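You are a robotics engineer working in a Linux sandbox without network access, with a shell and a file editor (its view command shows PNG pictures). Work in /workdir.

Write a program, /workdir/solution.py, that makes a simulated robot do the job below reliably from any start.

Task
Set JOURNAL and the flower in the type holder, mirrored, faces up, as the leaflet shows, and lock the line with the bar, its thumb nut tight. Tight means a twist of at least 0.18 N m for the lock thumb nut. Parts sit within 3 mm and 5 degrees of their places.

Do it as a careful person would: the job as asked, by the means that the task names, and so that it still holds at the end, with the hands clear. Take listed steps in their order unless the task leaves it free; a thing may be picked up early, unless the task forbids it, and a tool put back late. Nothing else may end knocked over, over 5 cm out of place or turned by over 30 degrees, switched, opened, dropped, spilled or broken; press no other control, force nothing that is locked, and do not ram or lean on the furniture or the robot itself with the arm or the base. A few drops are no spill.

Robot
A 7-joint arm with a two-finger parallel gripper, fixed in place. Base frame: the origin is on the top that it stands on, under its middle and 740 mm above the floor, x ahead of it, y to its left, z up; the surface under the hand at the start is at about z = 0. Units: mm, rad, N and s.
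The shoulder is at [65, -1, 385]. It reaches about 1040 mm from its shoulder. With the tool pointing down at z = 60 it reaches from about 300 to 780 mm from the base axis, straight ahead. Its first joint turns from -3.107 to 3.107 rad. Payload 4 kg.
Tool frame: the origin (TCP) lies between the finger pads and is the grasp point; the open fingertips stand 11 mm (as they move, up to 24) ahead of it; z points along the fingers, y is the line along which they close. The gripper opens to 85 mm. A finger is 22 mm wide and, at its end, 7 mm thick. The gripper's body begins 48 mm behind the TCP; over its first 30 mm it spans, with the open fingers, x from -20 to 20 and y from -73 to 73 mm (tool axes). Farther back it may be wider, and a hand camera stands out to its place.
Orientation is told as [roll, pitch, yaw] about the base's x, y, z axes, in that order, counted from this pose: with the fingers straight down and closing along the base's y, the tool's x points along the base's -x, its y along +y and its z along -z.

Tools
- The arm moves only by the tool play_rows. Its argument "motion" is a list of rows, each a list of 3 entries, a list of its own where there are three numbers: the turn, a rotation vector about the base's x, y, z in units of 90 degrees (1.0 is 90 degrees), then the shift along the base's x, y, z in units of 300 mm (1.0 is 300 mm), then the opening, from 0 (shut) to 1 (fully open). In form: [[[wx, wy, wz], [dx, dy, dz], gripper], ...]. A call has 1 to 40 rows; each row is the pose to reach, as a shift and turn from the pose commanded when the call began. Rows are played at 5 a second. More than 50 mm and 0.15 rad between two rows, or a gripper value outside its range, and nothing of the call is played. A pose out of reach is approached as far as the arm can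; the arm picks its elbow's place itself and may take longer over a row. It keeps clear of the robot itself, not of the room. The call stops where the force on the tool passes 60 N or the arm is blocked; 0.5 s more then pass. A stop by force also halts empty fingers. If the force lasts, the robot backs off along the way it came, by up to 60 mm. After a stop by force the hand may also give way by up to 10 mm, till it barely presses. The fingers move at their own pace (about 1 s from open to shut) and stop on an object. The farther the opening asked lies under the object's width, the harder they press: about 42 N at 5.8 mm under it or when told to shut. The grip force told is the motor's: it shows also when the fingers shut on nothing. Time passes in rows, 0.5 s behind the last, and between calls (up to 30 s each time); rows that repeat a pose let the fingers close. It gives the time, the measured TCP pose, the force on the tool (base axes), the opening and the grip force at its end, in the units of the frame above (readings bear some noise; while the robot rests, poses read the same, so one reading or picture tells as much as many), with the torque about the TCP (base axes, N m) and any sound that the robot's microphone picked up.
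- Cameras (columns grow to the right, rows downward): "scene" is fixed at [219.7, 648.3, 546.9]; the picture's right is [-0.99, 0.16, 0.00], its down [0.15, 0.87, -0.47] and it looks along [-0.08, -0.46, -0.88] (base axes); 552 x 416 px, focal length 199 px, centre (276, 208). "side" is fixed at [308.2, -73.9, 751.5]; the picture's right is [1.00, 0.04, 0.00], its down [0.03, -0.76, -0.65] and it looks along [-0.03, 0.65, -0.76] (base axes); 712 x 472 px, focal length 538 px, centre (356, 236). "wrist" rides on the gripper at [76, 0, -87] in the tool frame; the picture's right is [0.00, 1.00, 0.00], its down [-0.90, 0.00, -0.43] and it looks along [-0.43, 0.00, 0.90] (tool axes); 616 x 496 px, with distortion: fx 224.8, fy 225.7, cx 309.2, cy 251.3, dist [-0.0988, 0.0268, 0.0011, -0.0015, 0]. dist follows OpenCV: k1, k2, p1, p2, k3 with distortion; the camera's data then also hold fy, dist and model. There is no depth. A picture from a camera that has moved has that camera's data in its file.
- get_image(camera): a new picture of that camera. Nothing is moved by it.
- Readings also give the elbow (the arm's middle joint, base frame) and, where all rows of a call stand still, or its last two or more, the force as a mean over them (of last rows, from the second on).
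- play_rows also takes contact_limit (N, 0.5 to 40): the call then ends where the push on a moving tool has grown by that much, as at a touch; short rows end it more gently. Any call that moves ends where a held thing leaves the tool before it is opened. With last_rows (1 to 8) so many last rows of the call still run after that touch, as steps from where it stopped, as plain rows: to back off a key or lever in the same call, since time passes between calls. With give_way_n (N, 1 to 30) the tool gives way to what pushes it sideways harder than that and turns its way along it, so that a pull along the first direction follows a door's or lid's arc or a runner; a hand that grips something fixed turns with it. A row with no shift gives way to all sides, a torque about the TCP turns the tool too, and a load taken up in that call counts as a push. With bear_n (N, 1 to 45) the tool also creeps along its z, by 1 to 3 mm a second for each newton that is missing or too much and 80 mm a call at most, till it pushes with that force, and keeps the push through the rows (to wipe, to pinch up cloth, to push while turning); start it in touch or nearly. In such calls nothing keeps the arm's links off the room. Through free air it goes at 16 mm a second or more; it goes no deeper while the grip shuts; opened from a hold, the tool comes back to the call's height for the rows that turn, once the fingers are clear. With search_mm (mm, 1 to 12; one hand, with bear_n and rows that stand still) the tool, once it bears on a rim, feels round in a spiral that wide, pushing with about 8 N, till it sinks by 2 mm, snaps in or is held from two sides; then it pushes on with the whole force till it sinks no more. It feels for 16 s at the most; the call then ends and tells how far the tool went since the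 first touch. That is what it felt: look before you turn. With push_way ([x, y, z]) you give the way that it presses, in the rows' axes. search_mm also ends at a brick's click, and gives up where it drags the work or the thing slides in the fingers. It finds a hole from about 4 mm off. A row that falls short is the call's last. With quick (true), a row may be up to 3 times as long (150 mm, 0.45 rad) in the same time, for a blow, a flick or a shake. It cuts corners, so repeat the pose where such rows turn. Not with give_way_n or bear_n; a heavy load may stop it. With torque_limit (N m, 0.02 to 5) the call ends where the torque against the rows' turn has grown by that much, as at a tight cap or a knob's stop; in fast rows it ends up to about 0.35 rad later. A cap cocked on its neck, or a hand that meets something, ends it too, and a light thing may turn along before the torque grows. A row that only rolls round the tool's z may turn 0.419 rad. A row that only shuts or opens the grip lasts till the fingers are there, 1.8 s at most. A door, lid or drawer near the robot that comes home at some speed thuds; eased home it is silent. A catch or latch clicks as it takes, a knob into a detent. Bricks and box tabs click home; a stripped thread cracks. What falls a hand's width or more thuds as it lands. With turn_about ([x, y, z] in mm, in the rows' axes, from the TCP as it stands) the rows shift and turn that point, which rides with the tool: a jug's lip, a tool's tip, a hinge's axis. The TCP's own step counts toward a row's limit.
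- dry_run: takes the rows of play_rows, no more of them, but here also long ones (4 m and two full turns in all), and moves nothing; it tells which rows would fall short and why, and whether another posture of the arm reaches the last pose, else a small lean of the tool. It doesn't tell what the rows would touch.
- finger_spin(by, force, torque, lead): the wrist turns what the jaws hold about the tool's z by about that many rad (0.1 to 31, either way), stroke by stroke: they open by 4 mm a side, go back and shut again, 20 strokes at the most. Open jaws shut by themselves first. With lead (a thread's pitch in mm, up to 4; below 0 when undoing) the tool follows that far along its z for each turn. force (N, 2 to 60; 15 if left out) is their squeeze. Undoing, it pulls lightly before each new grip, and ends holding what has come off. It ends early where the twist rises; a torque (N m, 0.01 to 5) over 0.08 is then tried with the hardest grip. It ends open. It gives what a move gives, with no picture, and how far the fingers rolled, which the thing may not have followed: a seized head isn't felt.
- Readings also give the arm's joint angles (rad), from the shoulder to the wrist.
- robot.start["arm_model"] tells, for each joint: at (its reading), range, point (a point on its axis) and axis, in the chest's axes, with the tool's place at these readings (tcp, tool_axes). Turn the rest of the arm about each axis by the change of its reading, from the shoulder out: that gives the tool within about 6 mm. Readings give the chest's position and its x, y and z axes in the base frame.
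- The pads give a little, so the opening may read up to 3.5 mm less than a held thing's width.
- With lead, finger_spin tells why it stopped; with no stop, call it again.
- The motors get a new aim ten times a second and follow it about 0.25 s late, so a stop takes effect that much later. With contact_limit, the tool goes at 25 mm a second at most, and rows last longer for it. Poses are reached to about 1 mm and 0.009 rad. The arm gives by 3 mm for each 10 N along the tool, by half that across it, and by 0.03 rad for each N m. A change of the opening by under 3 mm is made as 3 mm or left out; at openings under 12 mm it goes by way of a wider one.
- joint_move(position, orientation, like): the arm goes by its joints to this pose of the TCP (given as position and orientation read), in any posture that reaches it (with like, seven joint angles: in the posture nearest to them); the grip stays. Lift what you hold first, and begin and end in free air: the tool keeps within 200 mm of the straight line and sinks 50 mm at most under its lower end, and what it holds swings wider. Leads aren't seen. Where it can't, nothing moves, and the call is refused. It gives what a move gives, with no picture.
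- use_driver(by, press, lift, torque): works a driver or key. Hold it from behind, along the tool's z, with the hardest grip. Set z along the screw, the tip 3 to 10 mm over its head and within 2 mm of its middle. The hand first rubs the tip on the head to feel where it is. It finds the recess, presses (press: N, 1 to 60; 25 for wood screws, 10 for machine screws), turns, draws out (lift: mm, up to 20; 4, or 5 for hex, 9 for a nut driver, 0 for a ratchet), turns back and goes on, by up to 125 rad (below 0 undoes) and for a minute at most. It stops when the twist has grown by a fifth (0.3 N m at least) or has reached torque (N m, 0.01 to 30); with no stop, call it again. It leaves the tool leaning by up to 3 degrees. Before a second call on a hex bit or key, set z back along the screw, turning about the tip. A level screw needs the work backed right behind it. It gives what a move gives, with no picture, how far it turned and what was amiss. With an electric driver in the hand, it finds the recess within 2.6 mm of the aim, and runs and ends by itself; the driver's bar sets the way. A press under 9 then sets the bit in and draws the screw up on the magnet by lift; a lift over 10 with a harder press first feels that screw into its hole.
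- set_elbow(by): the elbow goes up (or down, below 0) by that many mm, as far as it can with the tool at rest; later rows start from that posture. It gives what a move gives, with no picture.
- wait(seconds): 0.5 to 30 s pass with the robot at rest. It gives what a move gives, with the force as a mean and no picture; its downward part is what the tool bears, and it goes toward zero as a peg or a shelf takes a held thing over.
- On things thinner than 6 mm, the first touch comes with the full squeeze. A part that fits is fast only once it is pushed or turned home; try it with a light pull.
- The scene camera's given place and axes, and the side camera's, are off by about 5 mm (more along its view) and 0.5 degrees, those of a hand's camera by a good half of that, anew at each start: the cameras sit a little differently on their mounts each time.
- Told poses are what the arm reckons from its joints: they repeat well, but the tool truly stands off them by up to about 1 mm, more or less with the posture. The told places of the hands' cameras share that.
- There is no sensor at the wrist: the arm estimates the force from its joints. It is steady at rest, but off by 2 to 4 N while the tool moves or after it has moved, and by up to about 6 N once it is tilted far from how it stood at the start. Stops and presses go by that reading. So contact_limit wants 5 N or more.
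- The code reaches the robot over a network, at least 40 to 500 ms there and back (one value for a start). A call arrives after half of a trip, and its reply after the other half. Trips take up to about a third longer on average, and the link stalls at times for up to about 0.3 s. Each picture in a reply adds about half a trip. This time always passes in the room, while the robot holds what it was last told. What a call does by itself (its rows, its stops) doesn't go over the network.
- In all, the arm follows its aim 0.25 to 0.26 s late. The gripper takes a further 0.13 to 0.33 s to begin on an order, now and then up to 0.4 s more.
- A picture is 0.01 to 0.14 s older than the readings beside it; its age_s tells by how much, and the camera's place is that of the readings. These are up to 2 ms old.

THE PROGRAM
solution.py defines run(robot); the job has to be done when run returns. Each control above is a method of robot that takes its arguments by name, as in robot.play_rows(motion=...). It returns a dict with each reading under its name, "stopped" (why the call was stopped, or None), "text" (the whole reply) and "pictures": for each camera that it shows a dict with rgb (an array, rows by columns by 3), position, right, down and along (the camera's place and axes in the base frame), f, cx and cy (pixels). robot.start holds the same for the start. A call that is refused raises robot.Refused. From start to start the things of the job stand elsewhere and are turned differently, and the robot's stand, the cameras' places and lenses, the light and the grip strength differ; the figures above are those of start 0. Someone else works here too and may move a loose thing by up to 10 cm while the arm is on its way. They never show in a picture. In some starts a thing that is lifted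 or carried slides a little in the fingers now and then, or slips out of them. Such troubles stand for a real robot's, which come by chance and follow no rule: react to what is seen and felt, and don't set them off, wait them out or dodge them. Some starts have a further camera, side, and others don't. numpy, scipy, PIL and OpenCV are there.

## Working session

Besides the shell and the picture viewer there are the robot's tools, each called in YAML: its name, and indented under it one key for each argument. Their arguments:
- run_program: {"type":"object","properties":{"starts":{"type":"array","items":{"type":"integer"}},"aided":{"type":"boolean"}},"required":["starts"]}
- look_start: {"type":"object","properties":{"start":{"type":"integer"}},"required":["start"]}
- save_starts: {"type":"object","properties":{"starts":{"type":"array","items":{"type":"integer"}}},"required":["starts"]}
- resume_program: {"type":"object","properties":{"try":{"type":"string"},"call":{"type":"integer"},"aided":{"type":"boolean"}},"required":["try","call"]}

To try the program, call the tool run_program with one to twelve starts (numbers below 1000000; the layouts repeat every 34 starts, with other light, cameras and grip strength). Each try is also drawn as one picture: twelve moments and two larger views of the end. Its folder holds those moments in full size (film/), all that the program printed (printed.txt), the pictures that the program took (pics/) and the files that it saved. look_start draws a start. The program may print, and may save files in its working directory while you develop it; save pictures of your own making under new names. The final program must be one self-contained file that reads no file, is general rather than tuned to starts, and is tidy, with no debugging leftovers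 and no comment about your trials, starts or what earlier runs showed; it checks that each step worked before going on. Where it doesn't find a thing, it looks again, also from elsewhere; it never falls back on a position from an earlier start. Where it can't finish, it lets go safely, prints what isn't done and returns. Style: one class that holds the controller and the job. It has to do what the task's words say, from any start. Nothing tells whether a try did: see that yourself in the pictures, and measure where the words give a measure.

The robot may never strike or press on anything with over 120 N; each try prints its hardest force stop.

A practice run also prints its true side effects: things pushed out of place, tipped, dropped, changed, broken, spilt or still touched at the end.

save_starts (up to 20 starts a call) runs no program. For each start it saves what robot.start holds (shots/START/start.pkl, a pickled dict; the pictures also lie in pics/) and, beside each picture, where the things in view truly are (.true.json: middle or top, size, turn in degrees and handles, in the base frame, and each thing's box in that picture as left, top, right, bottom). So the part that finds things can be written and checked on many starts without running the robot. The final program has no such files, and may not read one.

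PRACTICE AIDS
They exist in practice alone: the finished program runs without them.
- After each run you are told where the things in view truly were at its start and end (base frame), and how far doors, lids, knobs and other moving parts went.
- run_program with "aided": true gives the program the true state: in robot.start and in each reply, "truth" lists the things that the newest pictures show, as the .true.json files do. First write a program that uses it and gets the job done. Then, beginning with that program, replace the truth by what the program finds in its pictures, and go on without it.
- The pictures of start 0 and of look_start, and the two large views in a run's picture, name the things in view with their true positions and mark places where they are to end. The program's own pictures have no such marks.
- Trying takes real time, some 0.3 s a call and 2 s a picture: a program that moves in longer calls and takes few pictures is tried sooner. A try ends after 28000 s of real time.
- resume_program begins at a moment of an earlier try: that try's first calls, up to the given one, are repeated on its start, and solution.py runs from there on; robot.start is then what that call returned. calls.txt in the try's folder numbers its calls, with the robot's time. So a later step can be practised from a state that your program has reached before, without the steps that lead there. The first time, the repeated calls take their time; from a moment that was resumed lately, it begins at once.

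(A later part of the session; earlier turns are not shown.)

```bash
cd /workdir && sed -n 480,960p core.py
```

```text
    peaks = np.argwhere((brass == maximum_filter(brass, 9)) & (brass > 0.2) & seen)
    return [shift(*(near[:2, 3] + 2 * peak[::-1] - reach)) for peak in peaks]


def read_types(view, spots):
    """The poses, by name, of the types that stand at these spots."""
    found = []
    for spot in spots:
        guesses = [(name, match(view, SHAPES[name], spot, 15, 0.9, degrees(0, 345, 15))[0]) for name in TYPES]
        for name, guess in sorted(guesses, key=lambda g: -g[1].score)[:3]:
            whole = refine([view], SHAPES[name], guess.pose, (3, 3, 0, 0, 0, 0.3), 0.8)
            letter = refine([view], FACES[name], whole.pose, (1, 1, 0, 0, 0, 0.1), 0.8)
            found.append(((whole.score + letter.score) / 2, name, whole.pose))
    types = {}
    for score, name, place in sorted(found, key=lambda f: -f[0]):
        if score > 0.7 and name not in types and all(distance(place, other) > 10 for other in types.values()):
            types[name] = place
    return types


def face_to_front(views, shape, place, table, like):
    """The pose of a type on its side with its less brassy end toward +x; in doubt, turned like another pose."""
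    length, width, tall = shape.size

    def brassiness(way):
        end = way @ pose((length / 2, 0, tall / 2), (0, np.pi / 2, 0))
        view = max(views, key=lambda v: (inv(end) @ v.camera)[2, 3])
        if (inv(end) @ view.camera)[2, 3] < 60:
            return 0.5
        tints = flatten(view, view.tint, end, (tall / 2 - 2, width / 2 - 2), 0.5)[0] - table
        return np.percentile(tints @ (1, 0.5, 0), 35)

    return min((place, place @ spun(np.pi)), key=lambda way: brassiness(way) - 0.02 * way[:3, 0] @ like[:3, 0])


def stands_out(view, name, place, table):
    """Whether the middle of a part at that place differs from the table as it should; the nut mirrors the room."""
    top = flatten(view, view.tint[..., 1], place @ shift(z=SHAPES[name].level), (5, 5), 1)[0]
    return (np.median(top) - table[1]) / SHAPES[name].blobs[0][1][1] > (0.2 if "nut" in name else 0.55)


def holder_edges():
    """Points, outward normals and signs of the change in brightness on the holder's outline, label and screws."""
    points, normals, signs = [], [], []
    outline, label = (-119.55, 119.55, -34.6, 34.6, 27.5, 1), (26, 100.3, -31.2, -18.9, 28.1, -1)
    for x0, x1, y0, y1, z, sign in (outline, label):
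        corners = np.array([[x0, y0, z], [x1, y0, z], [x1, y1, z], [x0, y1, z]])
        for a, b in zip(corners, np.roll(corners, -1, 0)):
            length = norm(b - a)
            count = int(1.3 * np.sqrt(length))
            points.append(a + np.outer(np.linspace(3, length - 3, count), (b - a) / length))
            normals.append(np.tile(np.cross(b - a, (0, 0, 1)) / length, (count, 1)))
            signs += [sign] * count
    for x, y, z in box((-107.05, 107.05), (-25, 25), (29.2,)):
        points.append(ring(3.76, z, x, y, 12))
        normals.append(ring(1, 0, count=12))
        signs += [0] * 12
    return np.vstack(points), np.vstack(normals), np.array(signs)


def find_edges(view, camera, points, normals, signs, reach):
    """For each point the strongest edge within reach pixels along its normal: pixel, direction, whether found."""
    pixels = project(view, points, camera)
    along = project(view, points + 0.1 * np.cross(normals, (0, 0, 1)), camera) - pixels
    across = along[:, ::-1] * [1, -1] / norm(along, axis=1, keepdims=True)
    across *= np.sign(((project(view, points + normals, camera) - pixels) * across).sum(1, keepdims=True))
    steps = np.arange(-reach - 0.5, reach + 0.51, 0.25)
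    u, v = np.moveaxis(pixels[:, None] + steps[:, None] * across[:, None], -1, 0)
    image = cv2.GaussianBlur(view.rgb.astype(np.float32), (0, 0), 0.5)
    profile = np.stack([map_coordinates(image[..., k], [v, u], order=3) for k in range(3)], -1)
    change, steps = profile[:, 4:] - profile[:, :-4], steps[2:-2]
    slope = norm(change, axis=-1) * (change[..., 1] * signs[:, None] >= 0)
    peaks = slope[:, 1:-1] * (slope[:, 1:-1] >= slope[:, :-2]) * (slope[:, 1:-1] > slope[:, 2:])
    best = (peaks * np.exp(-(steps[1:-1] / reach) ** 2)).argmax(1)
    a, b, c = (slope[np.arange(len(points)), best + k] for k in range(3))
    offset = steps[best + 1] + 0.125 * (a - c) / np.minimum(a - 2 * b + c, -1e-6)
    return pixels + offset[:, None] * across, across, clear_of_hand(view, pixels) & (peaks.max(1) > 12)


def fit_holder(views, holder):
    """Fits the holder's pose and the error of the camera's mount to edges; also gives the share that agree."""
    points, normals, signs = holder_edges()
    spread = np.r_[20, 20, 0.5, 0.1, [5] * 3, [0.008] * 3, ([0.4] * 3 + [0.001] * 3) * len(views)]

    def unpack(x):
        x = x * spread
        mount = pose(x[4:7], x[7:10])
        cameras = [v.told @ mount @ pose(e[:3], e[3:]) for v, e in zip(views, x[10:].reshape(-1, 6))]
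        return holder @ upright(x[:3], x[3]), mount, cameras

    def misses(x):
        frame, _, cameras = unpack(x)
        return np.concatenate([((project(v, apply(frame, points[ok]), camera) - pixels[ok]) * across[ok]).sum(1)
                               for v, camera, (pixels, across, ok) in zip(views, cameras, edges)])

    def residuals(x):
        r = misses(x) / (0.15 * reach)
        return np.r_[np.sign(r) * np.sqrt(2 * np.log1p(r * r / 2)), x]

    x = np.zeros(len(spread))
    for reach in (18, 9, 4, 2.5, 1.5):
        frame, _, cameras = unpack(x)
        edges = [find_edges(v, camera, apply(frame, points), normals @ frame[:3, :3].T, signs, reach)
                 for v, camera in zip(views, cameras)]
        for _, _, ok in edges:
            ok &= (signs > 0) | (reach < 5)
        x = least_squares(residuals, x, max_nfev=10).x
    frame, mount, _ = unpack(x)
    return frame, mount, (abs(misses(x)) < 0.6).sum() / (len(views) * len(points))


# ---------------------------------------------------------------- the controller and the job


class Failure(Exception):
    """The job cannot go on."""


class Slip(Exception):
    """The part has left the fingers."""


class Blocked(Exception):
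    """The held part could not be taken where it was meant to go."""


class Typesetter:
    """Moves the arm, keeps track of what lies where, and does the job."""

    def __init__(self, robot):
        self.robot = robot
        self.reading = robot.start
        self.tool = self.measured()  # the pose last commanded
        self.grip = 1.0
        self.part = None  # the part last taken
        self.span = 0  # its width between the fingers
        self.held = None  # its pose in the tool's frame while it is held
        self.mount = np.eye(4)  # the camera's told pose in the tool's frame, as a mean over the pictures
        self.mount_error = np.eye(4)
        self.pictures = 0
        self.holder = self.case = None
        self.work_yaw = 0.0  # the way along the holder that suits the wrist
        self.table = np.zeros(3)  # its tint
        self.seen = height_map([], 0) > 0  # a map of what has been in view
        self.bare = self.seen.copy()  # a map of where that was bare table
        self.places = {}  # where each part was last seen
        self.homes = {}  # where each type was first seen
        self.done = set()  # the parts that are in their seats
        self.line_checked = True
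        self.lost = None  # near where something has to be looked for
        self.laid = np.eye(4)  # how a fallen part was last put down
        self.toppled = False  # whether a type has been stood up again: an O may then stand crosswise
        self.dismissed = []  # places where a closer look found nothing to take
        self.doubted = []  # places where a close look did not show the part that was expected
        self.failed = []  # poses of the tool at which a grasp has failed
        self.handled = Counter()  # how often each part has been taken

    # ------------------------------------------------------------ moving and looking

    def measured(self):
        turn = Rotation.from_euler("xyz", self.reading["orientation"]).as_rotvec()
        return pose(self.reading["position"], turn) @ pose(turn=(0, np.pi, 0))

    def rows(self, poses):
        return [[list(turn_of(p @ inv(self.tool)) / (np.pi / 2)), list((p - self.tool)[:3, 3] / 300), self.grip]
                for p in poses]

    def path(self, goals, step):
        """Poses from the tool through the goals; the hand turns the way that keeps the last joint off its ends."""
        poses, start, joint = [], self.tool, self.reading["joint angles"][6]
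        for goal in goals:
            swing = wrist_twist(goal) - joint - wrap(wrist_twist(start) - joint)
            spin = swing + wrap(yaw_of(goal) - yaw_of(start) - swing)
            unspun = goal.copy()
            unspun[:3, :3] = (spun(-spin) @ goal)[:3, :3]
            angle = np.hypot(spin, norm(turn_of(unspun @ inv(start))))
            count = int(max(distance(goal, start) / step, angle / 0.135)) + 1
            for share in np.arange(1, count + 1) / count:
                p = blend(start, unspun, share)
                p[:3, :3] = (spun(share * spin) @ p)[:3, :3]
                poses.append(p)
            start, joint = goal, wrist_twist(goal)
        return poses

    def play(self, poses, **options):
        """One call of rows; tells whether it ran to its end."""
        self.reading = self.robot.play_rows(motion=self.rows(poses), **options)
        stopped = self.reading["stopped"] or "out of reach" in self.reading["text"]
        self.tool = self.measured() if stopped else poses[-1]
        if self.held is not None and self.reading["opening"] < self.span - 5:
            raise Slip
        return not stopped

    def move(self, *goals, step=45, grip=None, **options):
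        """Moves through the goals and tells whether the tool got there."""
        self.grip = self.grip if grip is None else grip
        poses = self.path(goals, step) + [goals[-1]]
        return all(self.play(poses[first:first + 40], **options) for first in range(0, len(poses), 40))

    def feel(self, goal, step=3):
        """A slow move that ends at a touch; tells whether there was one."""
        return not self.move(goal, step=step, contact_limit=6.5)

        self.move(self.tool, grip=min(opening / FULL_OPENING, 1))

    def go(self, *goals, **options):
        """A move through free air. The arm steers round its own stand, and goes back where it meets anything else."""
        start = self.tool
        for attempt in range(4):
            if self.move(*goals, **options) or distance(self.tool, goals[-1]) < 2:
                self.tool = blend(self.tool, self.measured(), 0.25)
                return True
            if "robot's body" not in self.reading["text"]:
                if self.reading["stopped"] and not self.move(start):
                    self.move(start)
                break
            goals = goals[int(np.argmin([distance(goal, self.tool) for goal in goals])):]
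            if attempt % 2:
                self.reading = self.robot.set_elbow(by=-30)
                self.tool = self.measured()
            else:
                corners = apply(ROBOT_PLATE[0], block(*ROBOT_PLATE[1]))[:, :2]
                away = self.tool[:2, 3] - np.clip(self.tool[:2, 3], corners.min(0), corners.max(0))
                aside = shift(*30 * away / max(norm(away), 1))
                goals = [aside @ goal for goal in (self.tool, *goals[:-1])] + [goals[-1]]
        return False

    def travel(self, goal, **options):
        """Takes the empty hand to a pose, over whatever stands on the way."""
        lift = 0
        if self.holder is not None:
            needed, load = self.headroom(None, 280), hand_points(FULL_OPENING * self.grip)
            lift = max(needed(tool, load) for tool in self.path([goal], 10))
        while lift > 0:
            high = [raised(self.tool, lift), raised(goal, lift)]
            if all(255 < stretch(tool) < 728 and tool[2, 3] < 300 for tool in high):
                return self.go(*high, goal, **options)
            lift -= 10
        return self.go(goal, **options)

    def unwind(self, beyond=1.2):
        """Takes the arm back to its usual posture, elbow up, if it has been twisted that far out of it."""
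        def twisted():
            joints = self.reading["joint angles"]
            return max(abs(wrap(joints[6] - wrist_twist(self.tool))), abs(joints[2]), abs(joints[4]) - 0.4) > beyond

        side = bearing(self.holder[:3, 3])
        if twisted():
            self.travel(hand(near_base(side), side + wrist_twist(self.tool)))
        if twisted() and self.tool[2, 3] > 300:
            with suppress(self.robot.Refused):
                self.reading = self.robot.joint_move(
                    position=list(near_base(side)), orientation=[0, 0, wrap(side + np.pi)],
                    like=[side, 0, 0, 2, 0, 1, 0])
                self.tool = self.measured()

    def reachable(self, *goals):
        poses = self.path(goals, 60)
        thinned = poses[::-(len(poses) // 40 + 1)][::-1]
        return "every row is in reach" in self.robot.dry_run(motion=self.rows(thinned))["text"]

    def look(self, between_fingers=False):
        """A view: a picture of the wrist camera with its tints, lens and pose."""
        picture = self.robot.get_image(camera="wrist")["pictures"]["wrist"]
        axes = Rotation.from_matrix(np.array([picture[key] for key in ("right", "down", "along")]).T)
        told = pose(picture["position"], axes.as_rotvec())
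        self.pictures += 1
        self.mount = blend(self.mount, inv(self.measured()) @ told, 1 / self.pictures)
        return Record(rgb=picture["rgb"], tint=np.log(picture["rgb"].astype(np.float32) + 12) @ TINT,
                      told=told, camera=told @ self.mount_error, tool=told @ inv(self.mount),
                      focal=np.array([picture["f"], picture["fy"]]), centre=np.array([picture["cx"], picture["cy"]]),
                      dist=picture["dist"], last_row=400 if between_fingers else 272)

    def view_from(self, tools, berth=90):
        """A view from the easiest of these poses that is within reach and clear of other things, if there is one."""
        needed, load = self.headroom(None, 280, berth), hand_points(FULL_OPENING * self.grip)
        for tool in sorted(tools, key=strain):
            if strain(tool) < 3 and needed(tool, load) <= 0 and self.reachable(tool) and self.travel(tool):
                return self.look()
        return None

    # ------------------------------------------------------------ finding the holder

    def locate_holder(self):
        """Looks round from close to the base until the holder is seen and measured."""
        side, joint = bearing(self.tool[:3, 3]), self.reading["joint angles"][6]
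        self.travel(upright(self.tool[:3, 3], -np.sign(joint)) @ pose(turn=turn_of(self.tool)))
        for swing, yaw in ((0, 0), (0, 0.9), (0, -0.9), (-0.5, -0.9), (0.5, 0.9), (-1.0, -0.9), (1.0, 0.9)):
            self.travel(hand(near_base(side + swing), side + swing + yaw, 0.2))
            found = spot_holder(self.look())
            if found.score > 0.72 and self.measure_holder(found.pose):
                return
        raise Failure("the type holder was not found")

    def measure_holder(self, holder):
        """Measures the holder, and with it the camera's mount, from several sides; tells whether that worked."""
        yaw = yaw_of(holder)
        yaw += np.pi * (abs(wrap(yaw - bearing(holder[:3, 3]))) > 1.7)
        twist = wrap(yaw - bearing(holder[:3, 3]))
        self.travel(hand(holder[:3, 3], yaw) @ shift(-50, 0, -300))
        overview = self.look()
        found = spot_holder(overview)
        if found.score < 0.75 or distance(found.pose, holder) > 40:
            return False
        holder, views = match(overview, HOLDER, found.pose, 6, 1.2, degrees(-2, 2, 0.5))[0].pose, []
        for turn, back, height in ((0, 55, 190), (1.5, 76, 140), (1.5, 76, 110), (-1.5, 76, 110)):
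            turn = np.clip(turn, -2.2 - twist, 2.2 - twist)
            self.travel(hand(apply(holder, (0, -8, 0)), yaw + turn) @ shift(-back, 0, -height))
            views.append(self.look())
        holder, mount_error, agreement = fit_holder(views, holder)
        if agreement < 0.7:
            return False
        self.holder, self.mount_error, self.work_yaw = holder, mount_error, yaw
        overview.camera = overview.told @ mount_error
        self.note_surroundings(overview)
        return True

    def note_surroundings(self, view):
        """Takes the table's tint from beside the holder, and notes the bar and the nut if they show clearly."""
        beside = flatten(view, view.tint, self.holder, (160, 80), 5)[0]
        self.table = np.median(beside[np.r_[:5, -5:0]], (0, 1))
        self.map_table(view)
        for name, turns in (("bar", degrees(0, 170, 10)), ("nut", [0])):
            found = match(view, SHAPES[name], shift(*view.camera[:2, 3]), 420, 2, turns)[0]
            if found.score > 0.82 and self.in_the_open(found.pose):
                self.note(name, found.pose)

    # ------------------------------------------------------------ what lies where

    def in_channel(self, place, within=5):
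        return all(abs((inv(self.holder) @ place)[:2, 3]) < (94, within))

    def level(self, place):
        """The height of what a thing at that place stands on."""
        if all(abs((inv(self.holder) @ place)[:2, 3]) < (119.5, 34.6)):
            return self.holder[2, 3] + (FLOOR if self.in_channel(place, 14) else HOLDER.level)
        return 5 * (self.case is not None and all(abs((inv(self.case) @ place)[:2, 3]) < (100, 82.5)))

    def footing(self, view, spot):
        """Where something stands that was seen as if it stood on the table at a spot."""
        higher = blend(spot, view.camera, 33 / view.camera[2, 3])
        spot = higher if self.level(higher) > 5 else spot
        return shift(*spot[:2, 3], self.level(spot))

    def note(self, name, place):
        """Keeps a part's place. A type that looks the same when turned is taken to stand as it or the others did."""
        (x, y, z), yaw, level = place[:3, 3], yaw_of(place), self.level(place)
        if name in SYMMETRY:
            others = [self.places[n] for n in SPARES if n in self.places and not self.in_channel(place)]
            like = self.places.get(name, (others + [self.holder])[0])
            yaw += SYMMETRY[name] * np.round(wrap(yaw_of(like) - yaw) / SYMMETRY[name])
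        self.places[name] = upright((x, y, z if z > level + 6 else level), yaw)

    def lose(self, name):
        """Has a part looked for anew, first near where it was."""
        self.lost = self.places.pop(name)
        self.done.discard(name)

    def fallen(self):
        return next((name for name in self.places if name in FALLEN), None)

    def seat(self, name):
        """Where a part belongs; for a spare type that is where it was found."""
        return self.homes[name] if name in SPARES else self.holder @ SEATS[name]

    def seated(self, name, slack=1.0):
        """Whether a type is seen in its seat; the oftener it has been slid home, the more the picture is in doubt."""
        off = inv(self.seat(name)) @ self.places[name]
        if name in SPARES:
            return norm(off[:3, 3]) < 25 and abs(yaw_of(off)) < 0.35
        slack = max(slack, min(0.3 + 0.4 * self.handled[name], 1.9))
        return norm(off[:3, 3]) < 1.2 * slack and abs(yaw_of(off)) < 0.07 * slack

    def map_table(self, view):
        """Notes where a view shows bare table; a low one, which may look under things, only adds what is new."""
        flat, seen = flatten(view, cv2.GaussianBlur(view.tint, (0, 0), 1.5), np.eye(4), (MAP_REACH,) * 2, MAP_STEP)
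        bare = binary_opening(seen & (abs(flat - self.table)[..., :2].max(-1) < 0.035), np.ones((5, 5)))
        self.bare |= bare & (~self.seen | (view.camera[2, 3] > 330))
        self.seen |= seen

    def obstacles(self, but):
        """Boxes (frame of the foot, size) round all that is known to stand on the table, but for the named part."""
        boxes = [ROBOT_PLATE] + [(self.holder @ shift(x, y), size) for x, y, size in HOLDER_BOXES]
        boxes += [(self.case @ shift(x, y), size) for x, y, size in CASE_BOXES if self.case is not None]
        return boxes + [(place, SHAPES[name].size) for name, place in self.places.items() if name != but]

    def unknown_heights(self):
        """A map of how high the things may be that are neither bare table nor known; they are taken to be steep."""
        known = height_map(self.obstacles(None), 20) != 0
        unknown = binary_opening(self.seen & ~self.bare & ~known, np.ones((5, 5)))
        inside = distance_transform_edt(unknown) - distance_transform_edt(~unknown)
        return np.minimum(2 * MAP_STEP * (inside + 2), 280)

    def in_the_open(self, spot):
        """Whether a spot is clear of large unknown things."""
        column, row = cells(spot[None, :2, 3])[0]
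        return self.unknown_heights()[row, column] < 65

    # ------------------------------------------------------------ finding the parts

    def without(self, view, names=None):
        """A view with these parts painted out, or else the standing types and all that is set."""
        tint = view.tint.copy()
        for name in set(self.done.union(TYPES) if names is None else names) & set(self.places):
            outline = project(view, apply(self.places[name], block(*SHAPES[name].size, 2)))
            cv2.fillConvexPoly(tint, cv2.convexHull(np.round(outline).astype(np.int32)), self.table.tolist())
        return Record(**dict(vars(view), tint=tint))

    def look_for_case(self):
        """Looks all round the holder for the type case."""
        for turn in (0, 0.9, -0.9, 2, -2):
            centre = self.holder @ spun(turn) @ shift(250)
            at, yaw = apply(centre, (-150, 0, 290)), yaw_of(centre)
            self.travel(hand(at, yaw, 0.3) if abs(wrap(yaw - self.work_yaw)) < 1.5 else hand(at, yaw + np.pi))
            view = self.look()
            self.map_table(view)
            found = match(view, CASE, centre @ shift(z=-centre[2, 3]), 250, 5, degrees(0, 175, 5))[0]
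            if found.score > 0.64:
                if self.case is not None and distance(self.case, found.pose) > 20:
                    self.homes.clear()
                self.case = refine([view], CASE, found.pose, (5, 5, 0, 0, 0, 0.1), 2).pose
                return

    def note_types(self, view, near, reach):
        """Notes the types that stand round a point and forgets those that have gone."""
        spots = brass_spots(self.without(view, self.done & set(LINE)), near, reach, self.table)
        types = read_types(view, filter(self.in_the_open, (self.footing(view, spot) for spot in spots)))
        for name in sorted(set(TYPES) - self.done | set(SPARES), key=lambda n: n in SYMMETRY):
            if name in types:
                self.note(name, types[name])
                self.homes.setdefault(name, self.places[name])
            elif name in self.places and distance(self.places[name], near) < reach - 10:
                if clear_of_hand(view, project(view, apply(self.places[name], block(20, 20, 23)))).all():
                    del self.places[name]
        self.done -= set(SPARES)
        self.done |= {name for name in SPARES if name in self.places and self.seated(name)}

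    def suspects(self, view, names, near):
        """Matches of these shapes in a view, each with the spot where the thing would stand, the likeliest first."""
        view, found = self.without(view), []
        for name in names:
            turns = [0] if name == "nut" else degrees(0, 165, 15)
            for f in match(view, SHAPES[name], shift(*near[:2, 3]), 260, 1.5, turns, 3):
                f.name, f.spot = name, self.footing(view, f.pose)
                if f.score > 0.6 and stands_out(view, name, f.pose, self.table) and self.in_the_open(f.spot):
                    found.append(f)
        return sorted(found, key=lambda f: -f.score)

    def end_views(self, place):
        """Slanting views of the two ends of what lies at a place, as far as the arm can get them."""
        point = (*place[:2, 3], self.level(place))
        views = [self.view_from(over(point, 95, yaw_of(place) + side * np.pi / 2, 60) @ shift(0, 135 * side * end)
                                for side in (1, -1)) for end in (1, -1)]
        return [view for view in views if view is not None]

    def inspect(self, names, spot):
        """Looks closely at a spot and notes which of these shapes lies there; tells whether any does."""
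        tools = [over(spot[:3, 3], 105, bearing(spot[:3, 3]) + turn) for turn in degrees(-120, 120, 30)]
        above, a_type = self.view_from(tools) or self.view_from(tools, 0), names[0] in FALLEN
        if above is None:
            return False
        if a_type:
            self.note_types(above, spot, 30)
            if any(distance(self.places[name], spot) < 14 for name in TYPES if name in self.places):
                return True
        plain = self.without(above)
        guesses = {name: match(plain, SHAPES[name], spot, 30, 1, [0] if name == "nut" else degrees(0, 170, 10))[0]
                   for name in names}
        best = best_of(guesses.values())
        views = [above] + (self.end_views(best.pose) if best.score > 0.6 else [])
        level, plain, options = self.level(best.pose), [self.without(view) for view in views], []
        lifts, turns = (0, 14, 28) if level > 5 else (0,), (0,) if a_type else (0, np.pi)
        for (name, guess), lift, turn in product(guesses.items(), lifts, turns):
            near = upright((*guess.pose[:2, 3], level + lift), yaw_of(guess.pose) + turn)
            options.append((refine(plain, SHAPES[name], near, (4, 4, 6 * (len(views) > 1), 0, 0, 0.3), 0.8), name))
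        found, name = max(options, key=lambda option: option[0].score)
        grounded = -8 < found.pose[2, 3] < (70 if level > 5 else 25)
        if max(found.score, (found.score + best.score) / 2) < 0.66 or not grounded:
            return False
        if name in FALLEN and FALLEN[name].on_side:
```

```bash
cd /workdir && sed -n 960,1419p core.py
```

```text
        if name in FALLEN and FALLEN[name].on_side:
            found.pose = face_to_front(views, SHAPES[name], found.pose, self.table, self.laid)
        self.note(name, found.pose)
        return True

    def lookouts(self, name, lost):
        """Points round which a part may lie, the likeliest first, and the side to look from."""
        if lost is not None:
            yield lost, 0
        if name in TYPES:
            self.look_for_case()
            if self.case is not None:
                yield from ((self.case, 0), (self.case, -1.2))
        inward = upright(SHOULDER, bearing(self.holder[:3, 3])) @ shift(300)
        points = [self.holder, inward, self.holder @ shift(-150, -130), self.holder @ shift(130, -130), lost]
        points += [(self.holder if lost is None else lost) @ shift(x, y) for x, y, _ in ring(190, 0, count=6)]
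        for turn in (0, 1.2, -1.2):
            yield from ((point, turn) for point in points + [self.case] if point is not None)
            self.dismissed.clear()

    def search(self, name):
        """Looks for a part until it is seen standing, or something is seen that has fallen over."""
        kind, lost, self.lost = "type" if name in TYPES else name, self.lost, None
        names = [name] * (kind != "type") + [key for key in FALLEN if key[0] == kind]
        for count, (place, turn) in enumerate(self.lookouts(name, lost)):
            near = shift(*place[:2, 3])
            view = self.view_from([over(near[:3, 3], 180, bearing(near[:3, 3]) + turn, 35)])
            if view is None:
                continue
            self.map_table(view)
            if kind == "type":
                self.note_types(view, near, 150)
            for found in self.suspects(view, names[:2], near):
                wanted = name not in self.places or kind == "type" and any(n not in self.places for n in TYPES)
                if wanted and not close_to(found.spot, self.dismissed):
                    if not self.inspect(names, found.spot):
                        self.dismissed.append(found.spot)
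                    if self.fallen():
                        return
                clear = found.name == name and found.score > 0.8 and not close_to(found.spot, self.doubted)
                if clear and name not in self.places:
                    self.note(name, found.pose)
            if name in self.places and (count > 0 or lost is None or all(n in self.places for n in self.homes)):
                return
        raise Failure(f"the {name} was not found")

    def sight(self, name):
        """Measures a part that should lie just below the hand; tells whether it does."""
        view, near = self.look(between_fingers=True), self.places[name]
        shape = (FACES if name in TYPES and self.in_channel(near) else SHAPES)[name]
        rough = match(view, shape, near, 14, 0.7, [0] if name == "nut" else degrees(-24, 24, 8))[0]
        ways = [rough.pose @ spun(turn) for turn in ((0, np.pi) if name == "bar" else (0,))]
        found = best_of(refine([view], shape, way, (3, 3, 0, 0, 0, 0.3 * (name != "nut"))) for way in ways)
        if name in TYPES:
            found.score = max(found.score, refine([view], FACES[name], found.pose, (1, 1, 0, 0, 0, 0.1)).score - 0.1)
        if found.score < 0.72:
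            return False
        self.note(name, found.pose)
        return True

    def check_line(self, slack):
        """Looks over the types that are set; those that seem out of place no longer count as done."""
        self.line_checked = True
        if not self.done & set(LINE):
            return
        self.travel(over(apply(self.holder, (35, 0, FLOOR)), 110, self.work_yaw, 45))
        view = self.look()
        for name in self.done & set(LINE):
            found = refine([view], FACES[name], self.places[name], (3, 3, 0, 0, 0, 0.2))
            self.note(name, found.pose)
            if found.score < 0.65 or not self.seated(name, slack):
                self.done.discard(name)

    # ------------------------------------------------------------ planning

    def headroom(self, but, highest, berth=0):
        """A function that tells by how much a pose has to be raised to keep some points of the tool clear.

        The berth is kept from what stands behind the holder: the leaflet leans out over the table.
        """
        unknown = self.unknown_heights()
        behind = height_map([(self.holder @ shift(0, 400), (1200, 600, 1))], 0) > 0
        unknown = np.maximum(unknown, maximum_filter(unknown * behind, 2 * berth // MAP_STEP + 1))
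        heights = np.maximum(height_map(self.obstacles(but), CLEARANCE), np.minimum(unknown, highest))

        def needed(tool, load):
            points = apply(tool, load)
            column, row = cells(points).T
            return (heights[row, column] - points[:, 2]).max() + CLEARANCE

        return needed

    def crowding(self, name):
        """A function that rates how near the hand, at a pose and some openings, comes to other things than a part.

        The elbow swings out where the hand leans, so the wrist then has to keep away from the wall behind the holder.
        """
        boxes = [(inv(frame), np.multiply(size, (0.5, 0.5, 1))) for frame, size in self.obstacles(name)]
        heights = self.unknown_heights()

        def rate(tool, *openings):
            points = apply(tool, np.vstack([hand_points(opening) for opening in openings]))
            gaps = np.array([norm(np.maximum(abs(apply(frame, points)) - half, 0), axis=1).min()
                             for frame, half in boxes])
            known = (0.04 * np.maximum(6 - gaps, 0) ** 2 + 5 * (gaps < 0.3)).sum()
            column, row = cells(points).T
            unknown = 0.04 * max(0, (heights[row, column] - points[:, 2]).max())
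            behind = apply(inv(self.holder) @ tool, WRIST)[1] + 150 * np.hypot(*tool[:2, 2])
            return known + unknown + 0.02 * max(0, behind - 200)

        return rate

    def rank(self, name, place, options, crowding):
        """The cost and the grasp for each option that is within reach with the part at a place, the easiest first."""
        ranked = []
        for grasp in options:
            tool = place @ grasp.tool
            at_seat = 0 if name == "nut" or name in FALLEN else strain(self.seat(name) @ grasp.tool)
            grasp.fits = grasp.fits and at_seat < 2
            cost = grasp.cost + strain(tool) + strain(tool @ HOVER) + (at_seat if grasp.fits else 1.5)
            if cost < 10:
                cost += sum(norm(turn_of(tool @ inv(bad))) < 0.2 and distance(tool, bad) < 20 for bad in self.failed)
                ranked.append((cost + crowding(tool, grasp.span, grasp.opening), grasp))
        return sorted(ranked, key=lambda option: option[0])

    def plan(self, name):
        """The easiest grasp that the arm can reach."""
        place = self.places[name]
        options = [grasp for _, grasp in self.rank(name, place, grasps(name), self.crowding(name))]
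        if not options:
            raise Failure("a part lies out of reach")
        return next((g for g in options[:40] if self.reachable(place @ g.tool @ HOVER, place @ g.tool)), options[0])

    def free_spot(self, tipped=None):
        """A pose on bare table nearby in which the held part is tipped over, or else can be taken in a fitting way."""
        name, now, crowding = self.part, self.tool @ self.held, self.crowding(self.part)
        room = MAP_STEP * distance_transform_edt(self.bare & (height_map(self.obstacles(name), 10) == 0))
        y, x = np.indices(room.shape) * MAP_STEP - MAP_REACH
        awkward = np.maximum(abs(np.hypot(x - SHOULDER[0], y) - 450) - 80, 0)
        best = (np.hypot(x - now[0, 3], y - now[1, 3]) + 8 * np.maximum(90 - room, 0) + 10 * awkward).argmin()
        fitting, options = [grasp for grasp in grasps(name) if grasp.fits and grasp.cost == 0], []
        for turn in degrees(0, 345, 15):
            spot = upright((x.flat[best], y.flat[best], 0), turn)
            if tipped is not None:
                options.append((0, spot @ tipped, []))
            else:
                options += [(cost, spot, [spot @ g.tool]) for cost, g in self.rank(name, spot, fitting, crowding)[:1]]
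        if not options:
            raise Blocked
        options.sort(key=lambda o: o[0] + strain(self.put(o[1])) + crowding(self.put(o[1]), self.span + 10))
        return next((spot for _, spot, later in options if self.reachable(self.put(spot), *later)), options[0][1])

    # ------------------------------------------------------------ handling a part

    def pick(self, name, grasp):
        """Takes the part below the hand; tells whether it is held."""
        tool = self.places[name] @ grasp.tool
        if not self.feel(tool @ shift(z=-40), 20) and (not self.feel(tool, 5) or distance(self.tool, tool) < 3):
            self.set_grip(0)
            width = self.reading["opening"]
            as_seen = -3.5 < width - grasp.span < (4 if name in FALLEN else 1.5) and not grasp.rough
            if name == "O" and self.toppled and grasp.span == 17 and width < 16.55:  # it stands crosswise
                self.places[name], grasp.fits = self.places[name] @ spun(np.pi / 2), False
            if as_seen or (grasp.rough or name in FALLEN) and 8 < width < 28:
                grasp.fits &= as_seen
                self.held, self.span, self.part = inv(self.tool) @ self.places[name], width, name
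                return True
            self.set_grip(grasp.opening)
        self.move(self.tool @ shift(z=-70))
        return False

    def put(self, place):
        """The pose of the tool that brings the held part to a place."""
        return place @ inv(self.held)

    def carry(self, place, above=None):
        """Takes the held part over a place, just clear of what stands on the way, then to that height above it."""
        needed, foot, goal = self.headroom(self.part, 70), (self.tool @ self.held)[2, 3], self.put(place)
        load = np.vstack([hand_points(self.span), apply(self.held, block(*SHAPES[self.part].size))])
        height = max(needed(tool, load) + (tool @ self.held)[2, 3] for tool in [self.tool] + self.path([goal], 8))
        height = max(height, foot, self.places[self.part][2, 3] + CLEARANCE)
        goals = [raised(self.tool, height - foot), raised(goal, height - place[2, 3])]
        if above:
            goals.append(raised(goal, above))
        if not self.go(*goals, step=25):
            raise Blocked

    def carry_beside(self, place, divide=0):
        """Takes the held part low to the holder's side near a place; to the far side if it lay beyond the divide."""
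        side = np.sign((inv(self.holder) @ self.places[self.part])[1, 3] - divide)
        self.carry(shift(*62 * side * self.holder[:3, 1]) @ place)

    def gauge(self, level=None):
        """Measures how the part sits in the fingers; level is the height of its foot, where a touch has told that."""
        view, shape = self.look(between_fingers=True), IN_HAND[self.part]
        mark = BAR_HOLE if self.part == "bar" else np.eye(4)
        near = view.tool @ self.held @ mark
        if level is not None:
            near[2, 3] = level
        found = refine([view], shape, match(view, shape, near, 8, 0.5, [0])[0].pose, (3, 1, 0, 0, 0, 0), 0.4)
        if found.score > 0.6:
            self.held[[0, 2], 3] = (inv(view.tool) @ found.pose @ inv(mark))[[0, 2], 3]

    def lower(self, place, beyond=3):
        """Lowers the held part at a place until it touches; gives how far above the place it stopped."""
        self.feel(raised(self.put(place), -beyond))
        height = (self.measured() @ self.held)[2, 3] - place[2, 3]
        self.move(raised(self.put(place), height + 0.2))
        return height

    def let_go(self):
        place, self.held = self.tool @ self.held, None
        self.places[self.part] = upright((*place[:2, 3], self.level(place)), yaw_of(place))
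        self.set_grip(self.span + 10)
        self.move(self.tool @ shift(z=-25), raised(self.tool @ shift(z=-25), 50))

    def put_down(self, place):
        self.carry(place, 14)
        self.lower(place, 12)
        self.let_go()

    def put_back(self):
        """Returns the held part to where it was taken, and gives the arm room for another attempt."""
        try:
            self.put_down(self.places[self.part])
        except Blocked:
            self.drop_off()
        self.unwind(0)

    def drop_off(self):
        """Sets the held part down on whatever lies below it."""
        now = self.tool @ self.held
        self.lower(raised(now, -now[2, 3]))
        self.let_go()
        self.lose(self.part)

    # ------------------------------------------------------------ the types and the bar

    def set_type(self):
        """Stands the held type in the channel and slides it up to the line; tells whether it went in."""
        seat, taken = self.seat(self.part), self.places[self.part]
        off = inv(self.holder) @ taken
        if not self.in_channel(taken) or abs(yaw_of(off)) > 0.2 or off[0, 3] < STUD or off[2, 3] > FLOOR + 3:
            self.carry_beside(seat @ shift(-20), 55)
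            self.carry(seat @ shift(-20))
            for side in (0, 1.5, -1.5):
                self.move(raised(self.put(seat @ shift(-20, side)), 17))
                if self.lower(seat @ shift(-20, side)) < 7:
                    break
            else:
                return False
        self.gauge(seat[2, 3])
        out = overhang(self.part, inv(self.held))
        short = out + 0.7 if out > 0.2 and self.part != LINE[0] else 0  # the fingers must not meet the neighbour
        self.feel(raised(self.put(seat @ shift(-short)), 0.4))
        self.let_go()
        return True

    def onto_stud(self, place, depth, enough):
        """Lowers the held part from the place where its hole meets the tip of the stud; gives how far it sank."""
        self.carry_beside(place)
        self.carry(place, 8)
        self.gauge()
        for attempt in range(3):
            self.move(raised(self.put(place), 5))
            sunk = -self.lower(place, depth)
            if sunk < enough and attempt > 0:
                self.play([self.tool] * 3, bear_n=8, search_mm=4)
                self.tool = self.measured()
                sunk = place[2, 3] - (self.tool @ self.held)[2, 3]
            if sunk > enough:
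                break
            self.gauge(place[2, 3])
        return sunk

    def set_bar(self):
        """Lays the held bar over the stud; tells whether it went down."""
        if self.onto_stud(raised(self.seat("bar"), STUD_TOP - FLOOR), 23, 14) < 14:
            return False
        self.let_go()
        self.done.add("bar")
        return True

    # ------------------------------------------------------------ the nut

    def set_nut(self):
        """Puts the held nut on the stud and screws it down; tells whether the thread took it.

        The right way up, it sinks by a few mm. If it slides on further, it is upside down.
        """
        self.held = self.held @ spun(yaw_of(self.tool) - yaw_of(self.tool @ self.held))
        sunk = self.onto_stud(upright(apply(self.holder, (STUD, 0, STUD_TOP)), yaw_of(self.round_nut())), 12, 2)
        if sunk > 9:
            self.part, self.places[NUT_OVERTURNED] = NUT_OVERTURNED, self.places.pop("nut")
        if not 2 < sunk <= 9:
            return False
        self.held, self.places["nut"] = None, self.seat("nut")
        self.screw_down()
        return True

    def screw_down(self):
        """Spins the nut until it is down on the bar and tight; one that binds on the way is backed off first."""
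        for _ in range(5):
            why = self.spin(1, 19)
            if "shut on nothing" in why:
                self.move(raised(self.tool, 75))
                self.lose("nut")
                return
            if "no room" in why:
                self.move(raised(self.tool, 75))
                self.unwind(0)
                self.travel(raised(self.round_nut(), 75))
            elif self.nut_is_down():
                if self.tighten():
                    self.done.add("nut")
                    self.move(raised(self.tool, 75))
                    return
            elif why:
                self.move(self.round_nut(-1))
                self.spin(-1, 3)
            self.move(self.round_nut())
        raise Failure("the thumb nut does not go down tight")

    def round_nut(self, way=1):
        """The pose of the fingers round the nut from which the wrist has room to turn it that way."""
        at = apply(self.holder, (STUD, 0, FLOOR + 38))
        return hand(at, bearing(at) + 1.3 * way)

    def spin(self, way, strokes, force=15):
        """Turns the nut between the fingers, a stroke at a time, until something stops it; tells what that was."""
        for _ in range(strokes):
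            self.reading = self.robot.finger_spin(by=2.6 * way, force=force, torque=TIGHT, lead=PITCH * way)
            self.tool, why = self.measured(), self.reading["stopped"] or ""
            self.set_grip(38)
            self.move(self.round_nut(way))
            if why:
                break
        return why

    def nut_is_down(self):
        """Feels with the shut fingers for the top of the nut."""
        self.move(raised(self.round_nut(), 18))
        self.set_grip(0)
        self.feel(raised(self.round_nut(), 3))
        top = self.measured()[2, 3] - tip_reach(0) - self.seat("nut")[2, 3]
        self.move(raised(self.round_nut(), 18))
        self.set_grip(42)
        return top < SHAPES["nut"].size[2] + 2.5

    def tighten(self):
        """Turns the nut with the hardest grip, the oftener the weaker that is; tells whether it then bears TIGHT."""
        effort = 0
        while effort < 300:
            self.move(self.round_nut())
            self.set_grip(0)
            effort += max(self.reading["gripper_force"], 15)
            self.move(self.round_nut(-1))
            self.set_grip(38)
        self.move(self.round_nut())
        return "rose to the torque" in self.spin(1, 3, force=60)

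    # ------------------------------------------------------------ the job

    def handle(self, name, grasp):
        """Takes the held part where it belongs, or puts it down so that it can be taken in a better way."""
        self.handled[name] += 1
        if name in FALLEN:
            place = self.free_spot(grasp.tipped if grasp.fits else None)
            self.put_down(place)
            self.toppled, self.laid = True, place
            self.lose(name)
            if name == NUT_OVERTURNED and grasp.fits:
                axis = np.arctan2(-place[1, 2], -place[0, 2])
                self.note(NUT_ON_RIM, upright((*apply(place, (0, 0, 6))[:2], 0), axis))
        elif not grasp.fits:
            self.put_down(self.free_spot())
        elif name in SPARES:
            self.put_down(self.homes[name])
        elif not {"bar": self.set_bar, "nut": self.set_nut}.get(name, self.set_type)():
            self.line_checked = False
            self.put_down(self.free_spot())

    def deliver(self, name, grasp):
        """Handles the part just taken; if the way is blocked it goes back, and if it slips it counts as lost."""
        taken = self.tool
        self.failed.clear()
        try:
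            try:
                self.handle(name, grasp)
            except Blocked:
                self.failed.append(taken)
                self.put_back()
        except Slip:
            self.places[self.part], self.held, self.line_checked = self.tool @ self.held, None, False
            self.lose(self.part)

    def miss(self, name, tool):
        """Keeps a failed grasp in mind; what is missed again and again is looked for anew."""
        self.failed.append(tool)
        if name in FALLEN and len(self.failed) % 5 == 0:
            self.dismissed.append(self.places[name])
        if name in FALLEN or len(self.failed) % 3 == 0:
            self.lose(name)

    def step(self, name):
        """Looks at a part from close up and, if it is where it was expected but not in its seat, handles it once."""
        expected, grasp = self.places[name], self.plan(name)
        if not self.travel(expected @ grasp.tool @ HOVER, grip=grasp.opening / FULL_OPENING):
            self.miss(name, expected @ grasp.tool)
        elif name not in FALLEN and not self.sight(name):
            self.lose(name)
            if name in TYPES and close_to(expected, self.doubted[-2:], 15):
                self.places[ASKEW] = expected
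            self.doubted.append(expected)
        elif name in TYPES and self.seated(name):
            self.done.add(name)
            self.line_checked &= name != LINE[-1]
        elif distance(expected, self.places[name]) < 6 and abs(yaw_of(inv(expected) @ self.places[name])) < 0.2:
            if self.pick(name, grasp):
                self.deliver(name, grasp)
            else:
                self.miss(name, expected @ grasp.tool)

    def todo(self):
        """The parts that are not in their seats, in the order of the leaflet; then spare types that were upset."""
        return [name for name in list(SEATS) + [n for n in SPARES if n in self.homes] if name not in self.done]

    def work(self):
        self.locate_holder()
        for _ in range(150):
            self.unwind()
            if not self.line_checked and "bar" not in self.done:
                self.check_line(1.7)
            if not self.todo():
                break
            name = self.fallen() or self.todo()[0]
            if name in self.places and (self.lost is None or name in FALLEN):
                self.step(name)
            else:
                self.search(name)
        self.check_line(2.5)

    def run(self):
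        """Does the job as far as it goes, lets go, tells what is left and takes the hand clear."""
        try:
            self.work()
        except (Failure, self.robot.Refused, ValueError, cv2.error) as failure:
            print(f"Stopped: {failure}.")
        with suppress(Slip, self.robot.Refused):
            if self.held is not None:
                self.drop_off()
        self.held = None
        if self.todo():
            print(f"Not in place: {', '.join(self.todo())}.")
        with suppress(self.robot.Refused):
            self.go(over((*self.tool[:2, 3], 220), 0, yaw_of(self.tool), 0))


def run(robot):
    Typesetter(robot).run()
```

```bash
cd /workdir && ls runs | tail -20; ls runs/044_start171 | head; sed -n 205,300p runs/044_start171/calls.txt | cut -c1-200; ls runs/044_start171/pics | sed -n 1,200p | tr '\n' ' '
```

```text
043_start155
043_start157
043_start159
043_start160
043_start161
043_start164
044_start166
044_start167
044_start168
044_start169
044_start170
044_start171
044_start172
044_start173
044_start174
044_start175
044_start176
044_start177
045_start171
046_start171
calls.txt
film
film.png
pics
printed.txt
solution.py
205 307.1 s play_rows
206 308.9 s play_rows
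207 309.0 s get_image
208 310.0 s play_rows
209 312.9 s play_rows
210 313.9 s play_rows
211 315.5 s play_rows
212 316.8 s play_rows
213 317.4 s dry_run
214 319.3 s play_rows
215 319.4 s get_image
216 321.9 s play_rows
217 324.5 s play_rows
218 326.1 s play_rows
219 327.7 s play_rows
220 327.8 s dry_run
221 329.2 s play_rows
222 329.2 s get_image
223 329.8 s dry_run
224 331.0 s play_rows
225 331.1 s get_image
226 331.3 s dry_run
227 333.5 s play_rows
228 333.6 s get_image
229 334.7 s dry_run
230 336.2 s play_rows
231 336.3 s get_image
232 336.5 s dry_run
233 338.7 s play_rows
234 338.7 s get_image
235 339.4 s dry_run
236 340.6 s play_rows
237 340.6 s get_image
238 340.8 s dry_run
239 343.0 s play_rows
240 343.1 s get_image
241 343.2 s dry_run
242 345.4 s play_rows
243 345.5 s get_image
244 346.8 s dry_run
245 348.4 s play_rows
246 348.5 s get_image
247 348.6 s dry_run
248 350.9 s play_rows
249 350.9 s get_image
250 351.6 s dry_run
251 352.8 s play_rows
252 352.8 s get_image
253 353.0 s dry_run
254 355.2 s play_rows
255 355.3 s get_image
256 355.4 s dry_run
257 357.6 s play_rows
258 357.7 s get_image
259 359.0 s dry_run
260 360.6 s play_rows
261 360.7 s get_image
262 360.9 s dry_run
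263 363.1 s play_rows
264 363.1 s get_image
265 363.8 s dry_run
266 364.9 s play_rows
267 365.0 s get_image
268 365.2 s dry_run
269 367.4 s play_rows
270 367.5 s get_image
271 367.6 s dry_run
272 369.8 s play_rows
273 369.9 s get_image
274 371.2 s dry_run
275 372.8 s play_rows
276 372.9 s get_image
277 373.1 s dry_run
278 375.3 s play_rows
279 375.3 s get_image
280 376.0 s dry_run
281 377.2 s play_rows
282 377.2 s get_image
283 377.4 s dry_run
284 379.6 s play_rows
285 379.7 s get_image
286 379.8 s dry_run
287 382.0 s play_rows
288 382.1 s get_image
289 383.5 s dry_run
290 385.1 s play_rows
291 385.1 s get_image
292 385.3 s dry_run
293 387.5 s play_rows
294 387.6 s get_image
295 388.2 s dry_run
296 389.4 s play_rows
297 389.5 s get_image
298 389.6 s dry_run
299 391.8 s play_rows
300 391.9 s get_image
000_scene.json 000_scene.png 000_side.json 000_side.png 000_wrist.json 000_wrist.png 004_wrist.json 004_wrist.png 006_wrist.json 006_wrist.png 008_wrist.json 008_wrist.png 011_wrist.json 011_wrist.png 013_wrist.json 013_wrist.png 016_wrist.json 016_wrist.png 019_wrist.json 019_wrist.png 022_wrist.json 022_wrist.png 026_wrist.json 026_wrist.png 037_wrist.json 037_wrist.png 044_wrist.json 044_wrist.png 048_wrist.json 048_wrist.png 059_wrist.json 059_wrist.png 066_wrist.json 066_wrist.png 071_wrist.json 071_wrist.png 078_wrist.json 078_wrist.png 082_wrist.json 082_wrist.png 093_wrist.json 093_wrist.png 1001_wrist.json 1001_wrist.png 1004_wrist.json 1004_wrist.png 1007_wrist.json 1007_wrist.png 100_wrist.json 100_wrist.png 1010_wrist.json 1010_wrist.png 1014_wrist.json 1014_wrist.png 1017_wrist.json 1017_wrist.png 1020_wrist.json 1020_wrist.png 1023_wrist.json 1023_wrist.png 1026_wrist.json 1026_wrist.png 1030_wrist.json 1030_wrist.png 1033_wrist.json 1033_wrist.png 1036_wrist.json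 1036_wrist.png 1039_wrist.json 1039_wrist.png 103_wrist.json 103_wrist.png 1042_wrist.json 1042_wrist.png 1047_wrist.json 1047_wrist.png 1050_wrist.json 1050_wrist.png 1053_wrist.json 1053_wrist.png 1056_wrist.json 1056_wrist.png 1059_wrist.json 1059_wrist.png 1063_wrist.json 1063_wrist.png 1066_wrist.json 1066_wrist.png 1069_wrist.json 1069_wrist.png 1072_wrist.json 1072_wrist.png 1075_wrist.json 1075_wrist.png 1079_wrist.json 1079_wrist.png 1082_wrist.json 1082_wrist.png 1085_wrist.json 1085_wrist.png 1088_wrist.json 1088_wrist.png 1091_wrist.json 1091_wrist.png 1095_wrist.json 1095_wrist.png 1098_wrist.json 1098_wrist.png 1102_wrist.json 1102_wrist.png 1105_wrist.json 1105_wrist.png 1108_wrist.json 1108_wrist.png 1112_wrist.json 1112_wrist.png 1115_wrist.json 1115_wrist.png 1118_wrist.json 1118_wrist.png 1121_wrist.json 1121_wrist.png 1124_wrist.json 1124_wrist.png 1128_wrist.json 1128_wrist.png 1131_wrist.json 1131_wrist.png 1134_wrist.json 1134_wrist.png 1137_wrist.json 1137_wrist.png 1140_wrist.json 1140_wrist.png 1144_wrist.json 1144_wrist.png 1147_wrist.json 1147_wrist.png 114_wrist.json 114_wrist.png 1150_wrist.json 1150_wrist.png 1153_wrist.json 1153_wrist.png 1156_wrist.json 1156_wrist.png 1161_wrist.json 1161_wrist.png 1164_wrist.json 1164_wrist.png 1167_wrist.json 1167_wrist.png 1170_wrist.json 1170_wrist.png 1173_wrist.json 1173_wrist.png 1177_wrist.json 1177_wrist.png 1180_wrist.json 1180_wrist.png 1183_wrist.json 1183_wrist.png 1186_wrist.json 1186_wrist.png 1189_wrist.json 1189_wrist.png 1193_wrist.json 1193_wrist.png 1196_wrist.json 1196_wrist.png 1199_wrist.json 1199_wrist.png 1202_wrist.json 1202_wrist.png 1205_wrist.json 1205_wrist.png 1209_wrist.json 1209_wrist.png 1212_wrist.json 1212_wrist.png 1215_wrist.json 1215_wrist.png 1218_wrist.json 1218_wrist.png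 121_wrist.json 121_wrist.png 1222_wrist.json 1222_wrist.png 1226_wrist.json 1226_wrist.png 1229_wrist.json 1229_wrist.png 1232_wrist.json 1232_wrist.png 1235_wrist.json 1235_wrist.png 1238_wrist.json 1238_wrist.png 1242_wrist.json 1242_wrist.png 
```

```bash
cd /workdir && ls runs/045_start171 | head -80 | tr '\n' ' '
```

```text
calls.txt film film.png log.txt pics printed.txt solution.py v001.pkl v002.pkl v003.pkl v004.pkl v005.pkl v006.pkl v007.pkl v008.pkl v009.pkl v010.pkl v011.pkl v012.pkl v013.pkl v014.pkl v015.pkl v016.pkl v017.pkl v018.pkl v019.pkl v020.pkl v021.pkl v022.pkl v023.pkl v024.pkl v025.pkl v026.pkl v027.pkl v028.pkl v029.pkl v030.pkl v031.pkl v032.pkl v033.pkl v034.pkl v035.pkl v036.pkl v037.pkl v038.pkl v039.pkl v040.pkl v041.pkl v042.pkl v043.pkl v044.pkl v045.pkl v046.pkl v047.pkl v048.pkl v049.pkl v050.pkl v051.pkl v052.pkl v053.pkl v054.pkl # Notes
```

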